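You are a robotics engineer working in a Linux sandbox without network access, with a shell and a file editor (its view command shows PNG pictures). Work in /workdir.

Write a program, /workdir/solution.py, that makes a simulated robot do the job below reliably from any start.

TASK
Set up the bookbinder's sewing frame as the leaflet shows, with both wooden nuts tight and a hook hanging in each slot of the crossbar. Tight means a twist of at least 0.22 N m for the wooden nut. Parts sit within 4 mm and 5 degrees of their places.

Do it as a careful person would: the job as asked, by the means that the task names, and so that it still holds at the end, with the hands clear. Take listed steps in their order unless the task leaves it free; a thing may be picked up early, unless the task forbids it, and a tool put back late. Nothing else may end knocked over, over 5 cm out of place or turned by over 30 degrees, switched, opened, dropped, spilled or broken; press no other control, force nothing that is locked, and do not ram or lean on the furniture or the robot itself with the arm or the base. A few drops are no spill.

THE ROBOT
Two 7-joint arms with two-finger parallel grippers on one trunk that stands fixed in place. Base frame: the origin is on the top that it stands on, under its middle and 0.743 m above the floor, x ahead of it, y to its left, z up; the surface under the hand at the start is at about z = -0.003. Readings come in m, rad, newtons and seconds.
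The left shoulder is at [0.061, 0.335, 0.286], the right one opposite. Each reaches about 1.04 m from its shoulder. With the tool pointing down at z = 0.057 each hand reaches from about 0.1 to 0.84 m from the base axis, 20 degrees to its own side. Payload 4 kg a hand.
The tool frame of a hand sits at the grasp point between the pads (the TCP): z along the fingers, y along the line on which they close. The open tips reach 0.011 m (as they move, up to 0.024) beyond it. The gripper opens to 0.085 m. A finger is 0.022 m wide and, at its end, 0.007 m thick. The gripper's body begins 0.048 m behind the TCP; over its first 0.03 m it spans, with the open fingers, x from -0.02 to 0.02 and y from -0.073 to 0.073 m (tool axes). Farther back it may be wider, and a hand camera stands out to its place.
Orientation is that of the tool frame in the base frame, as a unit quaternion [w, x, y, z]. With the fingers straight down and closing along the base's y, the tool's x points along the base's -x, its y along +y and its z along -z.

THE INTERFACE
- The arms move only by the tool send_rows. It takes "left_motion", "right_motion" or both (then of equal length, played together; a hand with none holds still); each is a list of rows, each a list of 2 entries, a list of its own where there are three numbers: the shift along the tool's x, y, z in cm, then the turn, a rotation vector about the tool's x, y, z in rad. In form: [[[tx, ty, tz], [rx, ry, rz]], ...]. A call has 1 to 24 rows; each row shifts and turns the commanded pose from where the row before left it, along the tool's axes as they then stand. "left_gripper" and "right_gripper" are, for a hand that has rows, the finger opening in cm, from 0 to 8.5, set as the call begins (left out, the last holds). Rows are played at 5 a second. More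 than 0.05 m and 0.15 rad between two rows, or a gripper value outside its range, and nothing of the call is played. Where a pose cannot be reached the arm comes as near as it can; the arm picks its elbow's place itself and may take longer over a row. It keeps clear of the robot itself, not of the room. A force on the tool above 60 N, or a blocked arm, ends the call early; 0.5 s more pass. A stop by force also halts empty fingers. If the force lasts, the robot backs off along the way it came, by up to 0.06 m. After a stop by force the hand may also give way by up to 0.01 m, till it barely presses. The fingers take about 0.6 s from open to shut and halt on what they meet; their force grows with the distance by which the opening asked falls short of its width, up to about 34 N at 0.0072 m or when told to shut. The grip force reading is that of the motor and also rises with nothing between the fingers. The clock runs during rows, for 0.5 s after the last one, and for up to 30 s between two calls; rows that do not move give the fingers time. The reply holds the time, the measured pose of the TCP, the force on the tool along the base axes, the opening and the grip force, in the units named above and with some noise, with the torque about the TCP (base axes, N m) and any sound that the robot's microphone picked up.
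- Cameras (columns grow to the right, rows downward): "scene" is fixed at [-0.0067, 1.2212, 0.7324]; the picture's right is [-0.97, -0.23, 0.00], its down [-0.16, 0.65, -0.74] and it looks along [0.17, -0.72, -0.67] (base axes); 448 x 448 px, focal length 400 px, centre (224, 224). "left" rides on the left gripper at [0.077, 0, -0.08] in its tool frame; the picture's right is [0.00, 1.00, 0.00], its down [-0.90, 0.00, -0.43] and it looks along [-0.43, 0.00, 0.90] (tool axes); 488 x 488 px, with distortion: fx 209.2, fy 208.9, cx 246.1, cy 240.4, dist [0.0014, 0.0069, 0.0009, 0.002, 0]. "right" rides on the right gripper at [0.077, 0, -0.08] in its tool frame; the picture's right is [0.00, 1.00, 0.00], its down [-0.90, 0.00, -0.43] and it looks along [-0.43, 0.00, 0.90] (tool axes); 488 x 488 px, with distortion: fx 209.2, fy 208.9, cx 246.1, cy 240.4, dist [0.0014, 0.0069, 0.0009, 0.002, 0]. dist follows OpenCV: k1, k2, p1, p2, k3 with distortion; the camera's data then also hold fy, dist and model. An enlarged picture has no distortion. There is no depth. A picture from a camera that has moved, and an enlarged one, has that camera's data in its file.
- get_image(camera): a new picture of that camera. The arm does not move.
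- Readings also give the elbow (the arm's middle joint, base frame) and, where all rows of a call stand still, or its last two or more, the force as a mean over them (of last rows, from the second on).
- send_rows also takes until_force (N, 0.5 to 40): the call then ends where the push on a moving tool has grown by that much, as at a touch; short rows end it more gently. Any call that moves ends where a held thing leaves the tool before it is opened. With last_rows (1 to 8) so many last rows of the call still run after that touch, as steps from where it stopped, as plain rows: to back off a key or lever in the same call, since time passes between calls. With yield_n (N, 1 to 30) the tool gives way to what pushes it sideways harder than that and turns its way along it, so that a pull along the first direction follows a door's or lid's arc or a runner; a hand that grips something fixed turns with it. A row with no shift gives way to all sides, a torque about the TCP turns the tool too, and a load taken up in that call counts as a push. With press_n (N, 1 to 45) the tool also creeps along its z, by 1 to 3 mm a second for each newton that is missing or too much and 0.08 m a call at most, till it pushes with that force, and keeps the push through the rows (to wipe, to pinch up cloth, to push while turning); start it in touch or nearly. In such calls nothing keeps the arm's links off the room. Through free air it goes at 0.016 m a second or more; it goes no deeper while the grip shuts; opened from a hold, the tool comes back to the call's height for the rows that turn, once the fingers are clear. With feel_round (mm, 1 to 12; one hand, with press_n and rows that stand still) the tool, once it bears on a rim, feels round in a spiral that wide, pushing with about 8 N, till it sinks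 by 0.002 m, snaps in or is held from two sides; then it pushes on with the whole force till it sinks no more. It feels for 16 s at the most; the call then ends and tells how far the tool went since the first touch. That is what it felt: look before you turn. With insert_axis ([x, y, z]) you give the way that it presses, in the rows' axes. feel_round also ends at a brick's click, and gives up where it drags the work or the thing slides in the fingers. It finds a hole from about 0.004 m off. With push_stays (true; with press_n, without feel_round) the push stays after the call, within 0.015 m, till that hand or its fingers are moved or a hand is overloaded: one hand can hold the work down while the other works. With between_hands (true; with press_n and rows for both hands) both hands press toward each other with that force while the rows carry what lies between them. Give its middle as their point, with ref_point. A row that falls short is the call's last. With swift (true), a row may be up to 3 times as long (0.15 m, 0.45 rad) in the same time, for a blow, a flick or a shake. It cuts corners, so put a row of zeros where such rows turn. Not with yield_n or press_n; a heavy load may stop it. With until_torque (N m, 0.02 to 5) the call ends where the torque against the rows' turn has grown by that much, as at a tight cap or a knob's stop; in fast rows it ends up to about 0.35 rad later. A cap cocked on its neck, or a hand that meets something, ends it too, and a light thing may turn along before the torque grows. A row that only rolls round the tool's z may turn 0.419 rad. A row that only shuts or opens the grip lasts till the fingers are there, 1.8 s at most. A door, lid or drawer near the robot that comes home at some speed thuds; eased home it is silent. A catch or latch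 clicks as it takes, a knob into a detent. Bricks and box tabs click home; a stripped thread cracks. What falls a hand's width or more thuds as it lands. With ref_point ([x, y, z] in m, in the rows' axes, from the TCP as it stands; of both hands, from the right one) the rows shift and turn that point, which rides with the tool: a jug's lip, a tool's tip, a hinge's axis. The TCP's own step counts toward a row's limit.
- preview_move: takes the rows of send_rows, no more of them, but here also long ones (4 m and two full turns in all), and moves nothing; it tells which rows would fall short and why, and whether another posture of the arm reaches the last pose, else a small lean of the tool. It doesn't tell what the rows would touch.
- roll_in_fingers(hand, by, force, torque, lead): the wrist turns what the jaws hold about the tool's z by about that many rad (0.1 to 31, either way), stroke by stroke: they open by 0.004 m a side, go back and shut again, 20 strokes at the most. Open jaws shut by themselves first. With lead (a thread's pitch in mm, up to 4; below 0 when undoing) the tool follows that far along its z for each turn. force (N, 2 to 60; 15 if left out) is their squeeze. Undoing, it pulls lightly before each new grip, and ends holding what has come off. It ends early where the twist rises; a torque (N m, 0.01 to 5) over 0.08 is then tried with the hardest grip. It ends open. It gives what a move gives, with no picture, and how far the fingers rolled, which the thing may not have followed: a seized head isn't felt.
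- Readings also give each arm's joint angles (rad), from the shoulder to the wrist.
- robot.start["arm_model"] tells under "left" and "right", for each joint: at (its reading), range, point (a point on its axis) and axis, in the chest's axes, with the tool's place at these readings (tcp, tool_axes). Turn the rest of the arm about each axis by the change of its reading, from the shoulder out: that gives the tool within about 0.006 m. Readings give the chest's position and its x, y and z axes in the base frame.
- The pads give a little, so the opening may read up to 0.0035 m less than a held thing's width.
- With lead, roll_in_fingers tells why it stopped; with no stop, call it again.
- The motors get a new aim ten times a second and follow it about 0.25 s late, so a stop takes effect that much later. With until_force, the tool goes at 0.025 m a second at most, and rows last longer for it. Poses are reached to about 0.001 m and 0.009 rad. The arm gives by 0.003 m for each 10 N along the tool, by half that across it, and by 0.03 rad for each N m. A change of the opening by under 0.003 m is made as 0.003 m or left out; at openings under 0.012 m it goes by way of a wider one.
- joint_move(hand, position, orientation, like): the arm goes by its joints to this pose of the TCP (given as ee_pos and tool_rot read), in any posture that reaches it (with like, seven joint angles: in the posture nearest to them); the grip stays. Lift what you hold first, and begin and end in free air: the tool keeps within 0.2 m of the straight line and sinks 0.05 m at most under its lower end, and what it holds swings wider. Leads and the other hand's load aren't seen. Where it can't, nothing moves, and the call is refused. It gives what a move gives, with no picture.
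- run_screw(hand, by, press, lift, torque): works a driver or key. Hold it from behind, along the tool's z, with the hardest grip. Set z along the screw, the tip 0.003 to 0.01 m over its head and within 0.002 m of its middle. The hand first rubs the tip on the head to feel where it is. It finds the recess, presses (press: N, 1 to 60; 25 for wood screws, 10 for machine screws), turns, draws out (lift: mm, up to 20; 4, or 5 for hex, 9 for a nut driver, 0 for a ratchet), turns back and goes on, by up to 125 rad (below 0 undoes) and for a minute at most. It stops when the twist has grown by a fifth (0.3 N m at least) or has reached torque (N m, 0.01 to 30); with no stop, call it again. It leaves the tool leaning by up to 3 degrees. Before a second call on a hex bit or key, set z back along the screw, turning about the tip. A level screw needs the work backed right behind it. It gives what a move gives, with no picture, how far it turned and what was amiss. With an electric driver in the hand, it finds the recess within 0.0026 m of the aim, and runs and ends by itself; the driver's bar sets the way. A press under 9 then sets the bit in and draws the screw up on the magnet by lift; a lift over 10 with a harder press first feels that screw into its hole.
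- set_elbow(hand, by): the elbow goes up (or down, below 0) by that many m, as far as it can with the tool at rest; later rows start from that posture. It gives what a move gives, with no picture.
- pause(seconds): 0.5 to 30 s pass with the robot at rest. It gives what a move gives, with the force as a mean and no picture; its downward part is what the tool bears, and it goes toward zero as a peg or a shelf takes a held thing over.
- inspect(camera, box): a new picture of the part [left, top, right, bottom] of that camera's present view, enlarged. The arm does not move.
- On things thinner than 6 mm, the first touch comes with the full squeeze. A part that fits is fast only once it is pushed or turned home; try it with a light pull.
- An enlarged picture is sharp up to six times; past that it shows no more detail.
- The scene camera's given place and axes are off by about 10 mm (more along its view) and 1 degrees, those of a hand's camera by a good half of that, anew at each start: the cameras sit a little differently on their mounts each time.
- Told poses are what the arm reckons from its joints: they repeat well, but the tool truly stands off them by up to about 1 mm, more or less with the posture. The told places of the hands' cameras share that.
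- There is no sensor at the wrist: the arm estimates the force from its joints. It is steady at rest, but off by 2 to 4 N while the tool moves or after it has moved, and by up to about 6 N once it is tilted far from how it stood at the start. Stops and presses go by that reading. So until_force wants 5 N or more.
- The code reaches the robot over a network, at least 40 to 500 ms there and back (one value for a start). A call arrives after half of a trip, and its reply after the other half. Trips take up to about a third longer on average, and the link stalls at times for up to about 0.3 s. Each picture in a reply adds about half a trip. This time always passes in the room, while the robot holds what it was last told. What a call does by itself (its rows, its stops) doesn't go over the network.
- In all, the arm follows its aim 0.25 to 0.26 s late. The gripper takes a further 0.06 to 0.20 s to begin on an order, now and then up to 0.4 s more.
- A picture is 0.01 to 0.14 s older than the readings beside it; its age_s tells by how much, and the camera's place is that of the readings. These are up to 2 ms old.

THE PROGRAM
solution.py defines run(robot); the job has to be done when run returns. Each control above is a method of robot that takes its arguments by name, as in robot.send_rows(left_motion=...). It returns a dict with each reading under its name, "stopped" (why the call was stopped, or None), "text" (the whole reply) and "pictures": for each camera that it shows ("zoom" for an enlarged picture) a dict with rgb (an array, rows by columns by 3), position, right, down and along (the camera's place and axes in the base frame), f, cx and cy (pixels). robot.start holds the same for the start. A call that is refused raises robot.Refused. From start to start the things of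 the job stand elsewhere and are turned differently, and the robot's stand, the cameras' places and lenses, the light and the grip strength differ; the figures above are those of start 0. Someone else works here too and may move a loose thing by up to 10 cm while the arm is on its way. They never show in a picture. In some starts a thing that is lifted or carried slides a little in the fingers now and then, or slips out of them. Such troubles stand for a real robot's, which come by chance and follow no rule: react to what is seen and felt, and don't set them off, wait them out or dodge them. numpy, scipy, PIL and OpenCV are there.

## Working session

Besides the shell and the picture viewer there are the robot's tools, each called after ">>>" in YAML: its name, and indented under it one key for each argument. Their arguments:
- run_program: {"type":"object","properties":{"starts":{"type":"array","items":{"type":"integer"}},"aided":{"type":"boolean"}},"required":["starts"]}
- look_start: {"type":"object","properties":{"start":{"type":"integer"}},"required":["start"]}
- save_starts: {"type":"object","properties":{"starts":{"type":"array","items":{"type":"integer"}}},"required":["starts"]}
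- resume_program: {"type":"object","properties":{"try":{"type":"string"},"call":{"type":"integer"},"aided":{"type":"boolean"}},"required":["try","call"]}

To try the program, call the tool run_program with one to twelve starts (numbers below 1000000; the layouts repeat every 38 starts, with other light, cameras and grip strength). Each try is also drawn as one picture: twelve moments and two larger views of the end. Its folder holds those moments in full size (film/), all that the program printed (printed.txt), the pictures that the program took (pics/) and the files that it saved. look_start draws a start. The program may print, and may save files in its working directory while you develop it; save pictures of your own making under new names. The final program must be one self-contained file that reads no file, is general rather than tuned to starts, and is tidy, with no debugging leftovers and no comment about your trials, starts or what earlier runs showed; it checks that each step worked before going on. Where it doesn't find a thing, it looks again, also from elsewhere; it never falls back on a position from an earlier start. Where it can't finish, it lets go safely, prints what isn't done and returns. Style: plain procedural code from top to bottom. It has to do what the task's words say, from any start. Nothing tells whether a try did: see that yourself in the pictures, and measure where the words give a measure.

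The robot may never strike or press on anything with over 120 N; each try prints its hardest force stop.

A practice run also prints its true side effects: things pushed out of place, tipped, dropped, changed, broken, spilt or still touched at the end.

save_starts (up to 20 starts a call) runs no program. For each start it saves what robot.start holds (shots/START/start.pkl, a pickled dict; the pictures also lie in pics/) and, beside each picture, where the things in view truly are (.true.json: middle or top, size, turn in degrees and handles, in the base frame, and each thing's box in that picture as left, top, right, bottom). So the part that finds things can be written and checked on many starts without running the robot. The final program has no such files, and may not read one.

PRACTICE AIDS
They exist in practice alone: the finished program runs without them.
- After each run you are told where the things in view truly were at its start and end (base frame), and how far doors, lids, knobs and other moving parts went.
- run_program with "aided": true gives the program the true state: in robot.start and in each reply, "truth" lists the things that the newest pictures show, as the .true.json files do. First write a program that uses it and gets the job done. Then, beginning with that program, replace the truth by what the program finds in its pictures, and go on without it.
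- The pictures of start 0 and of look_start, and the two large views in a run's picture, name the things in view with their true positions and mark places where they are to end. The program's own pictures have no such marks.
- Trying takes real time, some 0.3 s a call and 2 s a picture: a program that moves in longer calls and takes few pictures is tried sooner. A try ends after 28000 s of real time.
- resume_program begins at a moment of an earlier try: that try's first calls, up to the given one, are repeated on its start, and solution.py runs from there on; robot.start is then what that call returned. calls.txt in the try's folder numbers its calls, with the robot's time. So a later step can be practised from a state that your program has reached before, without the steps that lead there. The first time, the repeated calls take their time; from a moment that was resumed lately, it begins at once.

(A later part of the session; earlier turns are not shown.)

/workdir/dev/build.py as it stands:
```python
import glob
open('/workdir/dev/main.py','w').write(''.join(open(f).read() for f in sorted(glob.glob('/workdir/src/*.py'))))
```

```bash
cd /workdir && python dev/build.py && wc -l dev/main.py && awk 'length>120' dev/main.py | head; cat src/a_base.py
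```

```text
1926 dev/main.py
"""Sets up the bookbinder's sewing frame: uprights, crossbar, nuts, hooks.

The hand cameras are calibrated and the table is mapped first. Each part is then found, measured
from close by, picked up, measured again in the hand, lowered onto its seat by feel and checked.
Lengths are in m and angles in rad; a pose is a 4 x 4 matrix, in the base frame unless said otherwise.
"""
from types import SimpleNamespace

import cv2
import numpy as np
from numpy.linalg import inv, norm
from scipy.ndimage import correlate1d, gaussian_filter1d, maximum_filter1d
from scipy.optimize import least_squares
from scipy.spatial import ConvexHull, cKDTree
from scipy.spatial.transform import Rotation

SIDE = {"left": 1, "right": -1}
OTHER = {"left": "right", "right": "left"}
SHOULDER = {hand: np.array([0.06, 0.33 * side, 0.2858]) for hand, side in SIDE.items()}
UPPER_ARM, FOREARM, WRIST = 0.4208, 0.3144, 0.3095
JOINT_LOW = np.array([-3.05, -2.19, -3.05, 0.2, -3.05, 0.1, -3.05])
JOINT_HIGH = np.array([1.7, 2.19, 3.05, 2.53, 3.05, 2.04, 3.05])
WIDE_OPEN = 0.085
SPARE = 0.016  # how much wider than a part the fingers come down on it
PAD = 0.01  # from the finger tips back to where they hold a part
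HOVER = 0.07
SURVEY_HEIGHT = 0.42
VOXEL, CELL = 0.01, 0.002
STILL = [[0, 0, 0], [0, 0, 0]]

job = SimpleNamespace()


class Trouble(Exception):
    """A step did not go as it should."""


# ---------------------------------------------------------------- poses

def shift(x=0.0, y=0.0, z=0.0):
    offset = np.stack(np.broadcast_arrays(x, y, z), -1)
    pose = np.zeros(offset.shape[:-1] + (4, 4)) + np.eye(4)
    pose[..., :3, 3] = offset
    return pose


def turn(axis, angle):
    i, j = {"x": (1, 2), "y": (2, 0), "z": (0, 1)}[axis]
    pose = np.zeros(np.shape(angle) + (4, 4)) + np.eye(4)
    pose[..., i, i] = pose[..., j, j] = np.cos(angle)
    pose[..., j, i], pose[..., i, j] = np.sin(angle), -np.sin(angle)
    return pose


def motion(step):
    """The pose that shifts by step[:3] and turns by the rotation vector step[3:6]."""
    pose = shift(*step[:3])
    pose[:3, :3] = Rotation.from_rotvec(step[3:6]).as_matrix()
    return pose


def rotation_vector(pose):
    return Rotation.from_matrix(pose[..., :3, :3]).as_rotvec()


def downward(yaw=0.0, tilt=0.0):
    """Fingers down, leaning by tilt toward the camera's side."""
    return turn("z", yaw) @ turn("y", np.pi + tilt)


def nearest(poses, pose):
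    return norm(poses - pose, axis=(1, 2)).argmin()


def heading(vector):
    return np.arctan2(vector[1], vector[0])


def apply(pose, points):
    return points @ np.swapaxes(pose[..., :3, :3], -1, -2) + pose[..., None, :3, 3]


def unit(vectors):
    return vectors / (norm(vectors, axis=-1, keepdims=True) + 1e-12)


def grid(*axes):
    return np.stack(np.meshgrid(*axes, indexing="ij"), -1).reshape(-1, len(axes))


# ---------------------------------------------------------------- the arms' shape

def links(hand, joints):
    """Elbow, wrist and tool pose at these joint angles."""
    side = SIDE[hand]
    a = np.moveaxis(joints * [-side, 1, side, 1, side, 1, side], -1, 0)
    elbow = shift(*SHOULDER[hand]) @ turn("z", a[0]) @ turn("y", a[1]) @ shift(z=UPPER_ARM)
    wrist = elbow @ turn("z", a[2]) @ turn("y", a[3]) @ shift(z=FOREARM)
    tool = wrist @ turn("z", a[4]) @ turn("y", a[5]) @ turn("z", a[6] + np.pi) @ shift(z=WRIST)
    return elbow[..., :3, 3], wrist[..., :3, 3], tool


def posture(hand, tool):
    """Joint angles for a tool pose with the elbow up; out of reach gives a straight elbow."""
    wrist = tool[..., :3, 3] - WRIST * tool[..., :3, 2] - SHOULDER[hand]
    span = norm(wrist, axis=-1)
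    azimuth = np.arctan2(wrist[..., 1], wrist[..., 0])
    bend = np.arccos(np.clip((span**2 - UPPER_ARM**2 - FOREARM**2) / (2 * UPPER_ARM * FOREARM), -1, 1))
    lean = np.arccos(wrist[..., 2] / span) - np.arctan2(FOREARM * np.sin(bend), UPPER_ARM + FOREARM * np.cos(bend))
    rest = turn("y", -lean - bend) @ turn("z", -azimuth) @ tool @ turn("z", np.pi)
    joints = np.stack([-azimuth, lean, 0 * lean, bend, np.arctan2(rest[..., 1, 2], rest[..., 0, 2]),
                       np.arccos(np.clip(rest[..., 2, 2], -1, 1)), np.arctan2(rest[..., 2, 1], -rest[..., 2, 0])], -1)
    side = SIDE[hand]
    return joints * [side, 1, 1, 1, side, 1, side]


def station(hand, azimuth, radius, height, roll, tilt=0.0):
    """A tool pose in polar terms about the arm's base; azimuth and roll count toward the arm's own side."""
    side = SIDE[hand]
    return (shift(*SHOULDER[hand][:2]) @ turn("z", side * azimuth) @ shift(radius, 0, height)
            @ downward(np.pi + side * roll, tilt))


def polar(hand, tool):
    x, y = tool[:2, 3] - SHOULDER[hand][:2]
    return SIDE[hand] * np.arctan2(y, x), np.hypot(x, y)


def tip_length(opening):
    """How far the finger tips reach beyond the TCP."""
    return np.interp(opening, [0, 0.04, 0.06, WIDE_OPEN], [0.024, 0.0225, 0.019, 0.011])


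def finger_balls(opening):
    """Balls (x, y, z, radius) that fill the fingers and the palm, in the tool frame."""
    half, tip = opening / 2, tip_length(opening)
    finger = np.array([[0, half + 0.005, tip - 0.009, 0.011], [0, half + 0.008, tip - 0.026, 0.014],
                       [0, half + 0.012, tip - 0.047, 0.019], [0, 0.038 + 0.3 * half, -0.06, 0.022],
                       [0, 0.033, -0.082, 0.027]])
    return np.vstack([finger, finger * [1, -1, 1, 1], [0, 0, -0.077, 0.029]])


CAMERA = shift(0.077, 0, -0.08)
HAND_BALLS = np.array([[0.083, 0, -0.092, 0.026], [0.05, 0, -0.105, 0.026], [-0.046, 0, -0.105, 0.028],
                       [0.058, 0.025, -0.155, 0.028], [0.058, -0.025, -0.155, 0.028], [0, 0, -0.11, 0.042],
                       [0, 0, -0.16, 0.046], [0, 0, -0.21, 0.046], [0, 0, -0.26, 0.046], [0, 0, -0.31, 0.058]])
TRUNK_BALLS = np.array([[*SHOULDER[hand][:2], z, 0.05] for hand in SIDE for z in (0.03, 0.08, 0.13, 0.18, 0.23)]
                       + [[*SHOULDER[hand], 0.065] for hand in SIDE]
                       + [[0, 0, 0.02, 0.055], [0.05, 0, 0.1, 0.035], [-0.05, 0, 0.1, 0.035]]
                       + [[0, 0, z, 0.035] for z in np.arange(0.1, 1.0, 0.05)])


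def moved(pose, balls):
    centres = apply(pose, balls[:, :3])
    return np.concatenate([centres, np.broadcast_to(balls[:, 3:], centres.shape[:-1] + (1,))], -1)


def arm_balls(hand, joints, opening, load=np.zeros((0, 4))):
    """Balls that fill the hand, its load (given in the tool frame) and the arm."""
    elbow, wrist, tool = links(hand, joints)
    centres = np.stack([SHOULDER[hand] + (elbow - SHOULDER[hand]) * t for t in (0.4, 0.6, 0.8, 1.0)]
                       + [elbow + (wrist - elbow) * t for t in (0.25, 0.5, 0.75)], -2)
    arm = np.concatenate([centres, np.full(centres.shape[:-1] + (1,), 0.055)], -1)
    return np.concatenate([moved(tool, np.vstack([finger_balls(opening), HAND_BALLS, load])), arm], -2)


# ---------------------------------------------------------------- moving

def joints_now(hand):
    return np.array(job.reading[hand + "_joint angles"])


def tool_now(hand):
    w, x, y, z = job.reading[hand + "_tool_rot"]
    return motion([*job.reading[hand + "_ee_pos"], *Rotation.from_quat([x, y, z, w]).as_rotvec()])


def opening_now(hand):
    return float(np.clip(job.reading[hand + "_grip_width"], 0, WIDE_OPEN))


def note_move(hand, reading):
    """Takes in the reply to a move and checks that a held part is still there; tells whether the move ended early."""
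    job.reading, part = reading, job.held[hand]
    ended_early = bool(reading["stopped"]) or "out of reach" in reading["text"]
    if ended_early:
        job.aim[hand] = tool_now(hand)
    if part:
        part.pose = tool_now(hand) @ part.in_hand
        if opening_now(hand) < part.width / 2:
            lose(part)
            raise Trouble(f"the {part.kind} slipped out of the fingers")
    return ended_early


def play(hand, rows, **options):
    return note_move(hand, job.robot.send_rows(**{hand + "_motion": rows}, **options))


def follow(hand, poses, **options):
    """Moves the tool through these poses, a row each; tells whether it was stopped on the way."""
    steps = inv([job.aim[hand], *poses[:-1]]) @ poses
    rows = np.stack([100 * steps[:, :3, 3], rotation_vector(steps)], 1).tolist()
    job.aim[hand] = poses[-1]
    return any(play(hand, rows[k:k + 24], **options) for k in range(0, len(rows), 24))


def slide(hand, goal, step=0.025, **options):
    """Moves the tool straight to goal; tells whether it was stopped on the way."""
    start = job.aim[hand]
    way, spin = goal[:3, 3] - start[:3, 3], rotation_vector(inv(start) @ goal)
    shares = np.linspace(0, 1, int(max(norm(way) / step, norm(spin) / 0.12)) + 2)[1:]
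    return follow(hand, [shift(*way * share) @ start @ motion([0, 0, 0, *spin * share]) for share in shares], **options)


def set_grip(hand, opening):
    play(hand, [STILL], **{hand + "_gripper": 100 * min(opening, WIDE_OPEN)})


def dead_end(hand, joints, why):
    """Notes a posture that the arm could not get to, so that later plans shun it."""
    job.dead_ends[hand].append(joints)
    return Trouble(f"the {hand} arm {why}")


def swing(hand, joints, splits=3):
    """Moves by the joints into this posture; a move that the arm refuses is made in halves."""
    goal = links(hand, joints)[2]
    x, y, z, w = Rotation.from_matrix(goal[:3, :3]).as_quat()
    try:
        reading = job.robot.joint_move(hand=hand, position=goal[:3, 3].tolist(), orientation=[w, x, y, z],
                                       like=joints.tolist())
    except job.robot.Refused as refusal:
        if not splits:
            raise dead_end(hand, joints, f"refused a move: {refusal}")
        for part_way in (posture(hand, job.aim[hand]) + joints) / 2, joints:
            swing(hand, part_way, splits - 1)
        return
    job.aim[hand] = goal
    if note_move(hand, reading):
        raise dead_end(hand, joints_now(hand), "was stopped on its way")


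def crowding(hand, joints, opening, margin, load=np.zeros((0, 4)), skip=(), both_arms=True, near_miss=0):
    """A cost for coming within margin of anything, near a joint's limit or near a dead end; infinite at a touch."""
    slack = np.minimum(joints - JOINT_LOW, JOINT_HIGH - joints)
    cost = np.where(slack.min(-1) > 0, (np.maximum(1 - slack / 0.25, 0) ** 2).sum(-1), np.inf)
    cost += sum(20 * np.exp(-4 * ((joints - shunned) ** 2).sum(-1)) for shunned in job.dead_ends[hand])
    possible = np.isfinite(cost)
    balls = arm_balls(hand, joints[possible], opening, load)
    centres, radii = balls[..., :3], balls[..., 3]
    others = np.vstack([TRUNK_BALLS] + [part_balls(part) for part in job.parts if id(part) not in map(id, skip)])
    if both_arms:
        others = np.vstack([others, arm_balls(OTHER[hand], joints_now(OTHER[hand]), opening_now(OTHER[hand]))])
    distance = job.obstacles.query(centres, distance_upper_bound=margin + 0.06)[0] + VOXEL / 2
    if job.bed:
        distance = np.minimum(distance, norm(np.maximum(beyond_bed(centres), 0), axis=-1))
    for radius in np.unique(others[:, 3]):
        tree = cKDTree(others[others[:, 3] == radius, :3])
        distance = np.minimum(distance, tree.query(centres, distance_upper_bound=margin + 0.06 + radius)[0] - radius)
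    walls = -(centres[..., :2] @ job.room[:, :2].T + job.room[:, 2]).max(-1) - radii
    fittings = np.maximum(walls - 0.09 * (centres[..., 2] > 0.22), walls / 9)  # window frames stand out from walls
    gaps = np.min([distance - radii, walls, fittings, centres[..., 2] - job.table + 0.004 - radii], 0)
    closeness = np.maximum(1 - gaps / margin, 0) ** 3 + near_miss * np.maximum(1 - gaps / 0.03, 0) ** 3
    cost[possible] += np.where(gaps.min(-1) > -0.004, closeness.sum(-1), np.inf)
    return cost


def crowding_aloft(hand, joints, margin, both_arms=True):
    """The crowding of the hand as it is now, with its load, where it has no business near anything."""
    return crowding(hand, joints, opening_now(hand), margin, load_balls(hand), [job.held[hand]], both_arms,
                    near_miss=30)


def find_way(hand, goal):
    """Postures to pass on the way to goal, at most two, and the goal's own; None if no way is free."""
    def exits(tool):
        azimuth, radius = polar(hand, tool)
        outward = turn("z", SIDE[hand] * azimuth)[:3, 0]
        steps = [outward * (r - radius) + [0, 0, z - tool[2, 3]]
                 for r in (radius, 0.28, 0.42, 0.55) for z in (tool[2, 3], tool[2, 3] + 0.07, 0.33, 0.42, 0.5)]
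        return posture(hand, shift(*np.transpose(steps + [-0.12 * tool[:3, 2]])) @ tool)

    def leg_cost(first, last):
        first, last = np.broadcast_arrays(first, last)
        path = first[..., None, :] + (last - first)[..., None, :] * np.linspace(0.04, 1, 25)[:, None]
        length = norm(np.diff(links(hand, path)[2][..., :3, 3], axis=-2), axis=-1).sum(-1)
        crowd = crowding_aloft(hand, path, 0.09).mean(-1)
        return np.where(np.abs(last - first).max(-1) < 1e-6, 0, 0.2 + length + 8 * crowd * (length + 0.05))

    starts, ends = exits(job.aim[hand]), exits(goal)
    starts[0] = np.clip(starts[0], JOINT_LOW, JOINT_HIGH)
    cost = leg_cost(starts[0], starts)[:, None] + leg_cost(ends, ends[0])
    for start, row in zip(starts, cost):
        row[np.isfinite(row)] += leg_cost(start, ends[np.isfinite(row)])
    i, j = np.unravel_index(cost.argmin(), cost.shape)
    return [starts[0], starts[i], ends[j], ends[0]] if np.isfinite(cost[i, j]) else None


def travel(hand, goal):
    job.parked[hand] = False
    way = find_way(hand, goal)
    if way is None:
        raise dead_end(hand, posture(hand, goal), "finds no free way")
    for first, last in zip(way, way[1:]):
        change = np.abs(last - first)
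        if change.max() > 1e-6:
            for joints in np.linspace(first, last, 2 + int(change[:6].max() / 1.1))[1:]:
                swing(hand, joints)


def park(hand):
    """Takes the arm high up and as far to its own side as the room allows."""
    if job.parked[hand]:
        return
    options = grid(np.arange(-0.3, 1.7, 0.15), [0.3, 0.45])
    poses = station(hand, *options.T, SURVEY_HEIGHT, np.clip(-joints_now(hand)[6], -2.4, 2.4))
    cost = crowding_aloft(hand, posture(hand, poses), 0.09) - options @ [1, 1]
    if norm(poses[cost.argmin(), :3, 3] - job.aim[hand][:3, 3]) > 0.1:
        travel(hand, poses[cost.argmin()])
    job.parked[hand] = True


def load_balls(hand):
    part = job.held[hand]
    return np.zeros((0, 4)) if part is None else moved(part.in_hand @ inv(part.pose), part_balls(part))


def hand_with(part):
    return next((hand for hand in SIDE if job.held[hand] is part), None)
```

```bash
cd /workdir && cat src/e_plan.py
```

```text
# ---------------------------------------------------------------- planning a move

WIDTH = {"crossbar": 0.034, "nut": 0.04, "hook": 0.02}
THICKNESS = {"nut": 0.025, "hook": 0.015}  # from face to face
ENTRY = {"upright": TENON, "crossbar": UPRIGHT_HEIGHT - SHOULDER_HEIGHT, "nut": 0.0155, "hook": 0.052}
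PROUD = {"upright": 0.0, "crossbar": 0.0, "nut": 0.0115, "hook": 0.005}  # how far over its seat a part may be let go
SYMMETRY = {"upright": 4, "crossbar": 2, "nut": 32, "hook": 1}
# Where on its axis a lying part is gripped, and how far down the fingers may go on a standing one.
HELD_AT = {"upright": (0.135, 0.1, 0.06), "nut": (0.016,), "hook": (0.012,)}
HELD_ABOVE = {"upright": SHOULDER_HEIGHT, "nut": 0.0, "hook": 0.0015}
# The best tilt of the hand at a seat, and the greatest at which its camera sees the part go in.
TILTS = {"upright": (-0.45, -0.1), "crossbar": (0.0, 0.8), "nut": (0.0, 0.93), "hook": (0.0, 0.2)}
ALL_ROUND = np.arange(16) * np.pi / 8
KNOB_FLATS = ALL_ROUND + np.pi / 16
TURN_STEP = np.pi / 24
DRAG_OPENING = {"upright": 0.0144, "crossbar": 0.014, "nut": 0.056, "hook": 0.036}


def tilt_of(tools):
    return np.arctan2(tools[..., 2, 0], -tools[..., 2, 2])


def grip_width(kind, pose):
    return job.scale * WIDTH.get(kind, 0.014 if stands(pose) else 0.024)


def tool_over(place, width, yaw, tilt):
    """The tool pose that holds something of this width with the finger tips just clear of the place under it."""
    height = 0.003 + PAD * np.cos(tilt) + 0.011 * np.abs(np.sin(tilt))
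    return shift(*place.T) @ shift(z=height) @ downward(yaw, tilt) @ shift(z=PAD - tip_length(width))


def holds_on(kind, pose):
    """Where a part can be gripped: places on its x and z axes, how far the tips may go below that, and their yaw."""
    if kind == "crossbar":
        return grid([0, -0.03, 0.03, -0.06, 0.06], [0], [0], [0, np.pi])
    if lies(pose):
        by_the_faces = grid([0], [MIDDLE[kind]], [0], [] if kind == "upright" else [-np.pi / 2, np.pi / 2])
        return np.vstack([grid([0], HELD_AT[kind], [RADIUS[kind]], [0, np.pi]), by_the_faces])
    lowest = HELD_ABOVE[kind] if stands(pose) else 2 * MIDDLE[kind]
    return grid([0], [lowest], [0], KNOB_FLATS if kind == "hook" else ALL_ROUND)


def grasps(kind, pose, holds=None):
    """Tool poses that take a part as it rests, and a cost for each."""
    holds = holds_on(kind, pose) if holds is None else holds
    x, z, below, yaws, tilts = np.transpose([[*hold, tilt] for hold in holds for tilt in np.arange(-6, 7) * 0.15])
    places = apply(pose, np.c_[x, 0 * x, z] * job.scale) - np.outer(below * job.scale, [0, 0, 1])
    tools = tool_over(places, grip_width(kind, pose), heading(pose[:3, 2 * lies(pose)]) + yaws, tilts)
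    costs = 30 * np.hypot(x, z - z[0])
    if lies(pose):
        costs += 2 * np.sin(yaws) ** 2
    elif kind == "hook":  # its bow shows best at an angle
        costs += 4 * np.cos(yaws) ** 8 + np.sin(yaws) ** 8
    body = cKDTree(apply(pose, BALLS[kind][:, :3] * job.scale))
    room = body.query(apply(tools, HAND_BALLS[:, :3]))[0] - HAND_BALLS[:, 3]
    return tools, np.where(room.min(1) > 0.015, costs, np.inf)


def drawn_back(tools, kind, pose, by=HOVER):
    """Grasps drawn back from a part: straight up from a standing upright or a hanging hook, else along the fingers."""
    return shift(z=by) @ tools if kind in ("upright", "hook") and stands(pose) else tools @ shift(z=-by)


def reach_cost(hand, hovers, tools, width, part):
    """What it costs to go from hovers to these tool poses with the fingers open."""
    joints = posture(hand, np.linspace(hovers, tools, 4))
    costs = crowding(hand, joints, width + SPARE, 0.04, skip=[part], both_arms=False)
    return np.where(np.abs(joints[0] - joints[-1]).max(-1) < 1.0, costs[:-1].max(0) + costs[-1], np.inf)


def place_cost(hand, tools, width, part, seat, ease=0.0):
    """What it costs to come down to these tool poses with a part; ease widens the limits that a plan has to keep."""
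    cost, tilts = np.full(tools.shape[:-2], np.inf), tilt_of(tools)
    best, most = TILTS[part.kind] if stands(seat.pose) else (0.0, 0.93)
    fair = (tilts > -0.93 - ease) & (tilts < most + ease) & (np.abs(tools[..., 2, 1]) < 0.11 + ease)
    hovers = shift(z=HOVER + seat.entry - 0.1 * ease) @ tools[fair]
    cost[fair] = reach_cost(hand, hovers, tools[fair], width, part) + 3 * np.abs(tilts[fair] - best)
    return cost


def carrying_costs(part, seat):
    """The cost of taking a held part to each of a seat's goals."""
    return place_cost(hand_with(part), goals_of(seat) @ inv(part.in_hand), part.width, part, seat, ease=0.2)


def plan_move(part, pose, seat):
    """The cheapest way to take a part from pose to a seat: its cost, the hand and the grasp."""
    picks, costs = grasps(part.kind, pose)
    width, options = grip_width(part.kind, pose), []
    for tried in part.tried:
        costs = costs + 2 * np.exp(-norm(picks - tried, axis=(1, 2)) ** 2)
    for hand in SIDE:
        hovers = drawn_back(picks, part.kind, pose)
        effort = 0.1 * np.minimum(norm(posture(hand, hovers) - joints_now(hand), axis=-1), 3)
        total = costs + effort + reach_cost(hand, hovers, picks, width, part)
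        fair = np.isfinite(total)
        holds = inv(pose) @ picks[fair]
        total[fair] += place_cost(hand, goals_of(seat)[:, None] @ holds, width, part, seat).min(0)
        if part.kind == "hook" and stands(pose):  # which way its bow opens shows only once it is lifted
            other_way = goals_of(seat)[0] @ turn("z", np.pi) @ holds
            total[fair] += np.minimum(place_cost(hand, other_way, width, part, seat), 50)
        options.append((total.min(), hand, picks[total.argmin()]))
    return min(options, key=lambda option: option[0])


def goals_of(seat):
    """The poses in which a part fills this seat."""
    return (np.eye(4) if seat.base is None else seat.base.pose) @ seat.pose @ turns(seat.symmetry)


def new_seat(kind, base, pose):
    """A place for a part, relative to the part that it is built on; without one, a spare place on the table."""
    if base is None:
        return SimpleNamespace(kind=kind, base=None, pose=pose, symmetry=32 if lies(pose) else 1, entry=0.01,
                               proud=0.01)
    return SimpleNamespace(kind=kind, base=base, pose=pose, symmetry=SYMMETRY[kind], entry=ENTRY[kind] * job.scale,
                           proud=PROUD[kind] * job.scale)


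def seat_for(part, seat):
    """A fallen hook is gripped from the side; it is hung either way round, and turned afterwards."""
    return SimpleNamespace(**{**vars(seat), "symmetry": 2}) if part.kind == "hook" and part.fallen else seat


def plan_for(part, seat):
    """The cost of taking a part to a seat, from where it rests or as it is held."""
    return carrying_costs(part, seat).min() if hand_with(part) else plan_move(part, part.pose, seat)[0]


def spare_seats(part):
    """Free places on the table where the part can be set down."""
    random, rests = job.random, [shift()] * (part.kind != "hook")
    if part.kind == "nut" and part.pose[2, 2] < -0.7:
        rests = [sized(shift(z=THICKNESS["nut"])) @ turn("x", np.pi)]
    if part.kind != "crossbar":
        rests.append(sized(shift(-MIDDLE[part.kind], 0, RADIUS[part.kind]) @ LYING @ turn("z", np.pi / 2)))
    spots = shift(*random.choice(job.ground.data, 3000).T, job.table) @ turn("z", random.uniform(0, 2 * np.pi, 3000))
    poses = spots @ random.choice(rests, 3000)
    centres = apply(poses, BALLS[part.kind][:, :3] * job.scale)[..., :2]
    things = np.vstack([TRUNK_BALLS] + [part_balls(other) for other in job.parts if other is not part])
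    free = ((cKDTree(np.vstack([things[:, :2], job.obstacles.data[:, :2]])).query(centres)[0].min(1) > 0.06)
            & (job.ground.query(centres[:, :, None] + circle(0.05, 6))[0].max((1, 2)) < 0.015))
    return [new_seat(part.kind, None, pose) for pose in poses[free][:120]]


def spare_seat(part, seat):
    """A place on the table where the part can be set down to be gripped in a way that reaches the seat, if any."""
    spares = spare_seats(part)
    costs = [plan_for(part, spare) + min(plan_move(part, spare.pose, seat)[0], 100)
             + 4 * norm((spare.pose - part.pose)[:2, 3]) for spare in spares]
    return spares[np.argmin(costs)] if np.isfinite(min(costs, default=np.inf)) else None


def drag_holds(part, hand):
    """The handiest tool poses that pinch a small part or set the finger tips on a long one, and a cost for each."""
    places = holds_on(part.kind, part.pose)[:, :3]
    places = np.unique(places, axis=0) if part.kind in SPINE else places[:1]
    tools, costs = grasps(part.kind, part.pose, [[*place, yaw] for place in places for yaw in ALL_ROUND])
    if part.kind in SPINE:
        tools = shift(z=0.01) @ tools @ shift(np.clip(tilt_of(tools), -0.011, 0.011), 0, -PAD)
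    reach = reach_cost(hand, tools @ shift(z=-HOVER), tools, DRAG_OPENING[part.kind] - SPARE, part)
    best = np.argsort(costs + reach)[:100]
    return tools[best], costs[best]


def plan_drag(part):
    """The cheapest way to drag a part to where it can be gripped: its cost, the hand, its hold and the shift."""
    picks, width, balls = grasps(part.kind, part.pose)[0], grip_width(part.kind, part.pose), part_balls(part)
    holds, options = {hand: drag_holds(part, hand) for hand in SIDE}, []
    for direction in turn("z", heading(part.pose[:3, 2 * lies(part.pose)])) @ turns(16):
        ways = shift(*np.outer(direction[:3, 0], 0.02 * np.arange(10)))
        places = apply(ways, balls[:, :3])
        level = (floor_under(places) == floor_under(places[0])).all(1)
        scraping = np.where(level, 500 * np.maximum(balls[:, 3] - job.obstacles.query(places)[0], 0).max(1), np.inf)
        for hand, (tools, awkward) in holds.items():
            holding, beside = ways[:, None] @ tools, ways[:, None] @ picks
            dragging = reach_cost(hand, holding @ shift(z=-HOVER), holding, DRAG_OPENING[part.kind] - SPARE, part)
            gripping = reach_cost(hand, beside @ shift(z=-HOVER), beside, width, part).min(1) + 0.2 * np.arange(10)
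            costs = np.maximum.accumulate(dragging + scraping[:, None]) + gripping[:, None] + awkward
            costs[:2] = np.inf
            far, k = np.unravel_index(costs.argmin(), costs.shape)
            options.append((costs.min(), hand, tools[k], ways[far]))
    return min(options, key=lambda option: option[0])


def plan_turning(part):
    """The hand and the tool poses, TURN_STEP apart, of a long and free clockwise stroke from flat to flat of a part."""
    width, options = grip_width(part.kind, part.pose), []
    height = goals_of(part.seat)[0, 2, 3] + 0.3 * MIDDLE[part.kind]  # the tips sweep over the crossbar
    place = np.r_[part.pose[:2, 3], height]
    yaws = heading(part.pose[:3, 0]) + KNOB_FLATS[0] - TURN_STEP * np.arange(92)
    for hand in SIDE:
        for tilt in np.arange(-4, 5) * 0.15:
            tools = tool_over(place, width, yaws, tilt + 0 * yaws)
            jumps = np.abs(np.diff(posture(hand, tools), axis=0)).max(-1) > 0.4
            costs = np.where(jumps, np.inf, reach_cost(hand, shift(z=HOVER) @ tools[:-1], tools[:-1], width, part))
            for count in (40, 31, 25, 16, 7):
                worst = np.lib.stride_tricks.sliding_window_view(costs, count)[::3].max(1)
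                options.append((worst.min() + 10 * abs(tilt) + 60 / count, hand, tools[3 * worst.argmin():][:count]))
    cost, hand, stroke = min(options, key=lambda option: option[0])
    if np.isinf(cost):
        raise Trouble(f"no hand can turn the {part.kind}")
    return hand, stroke
```

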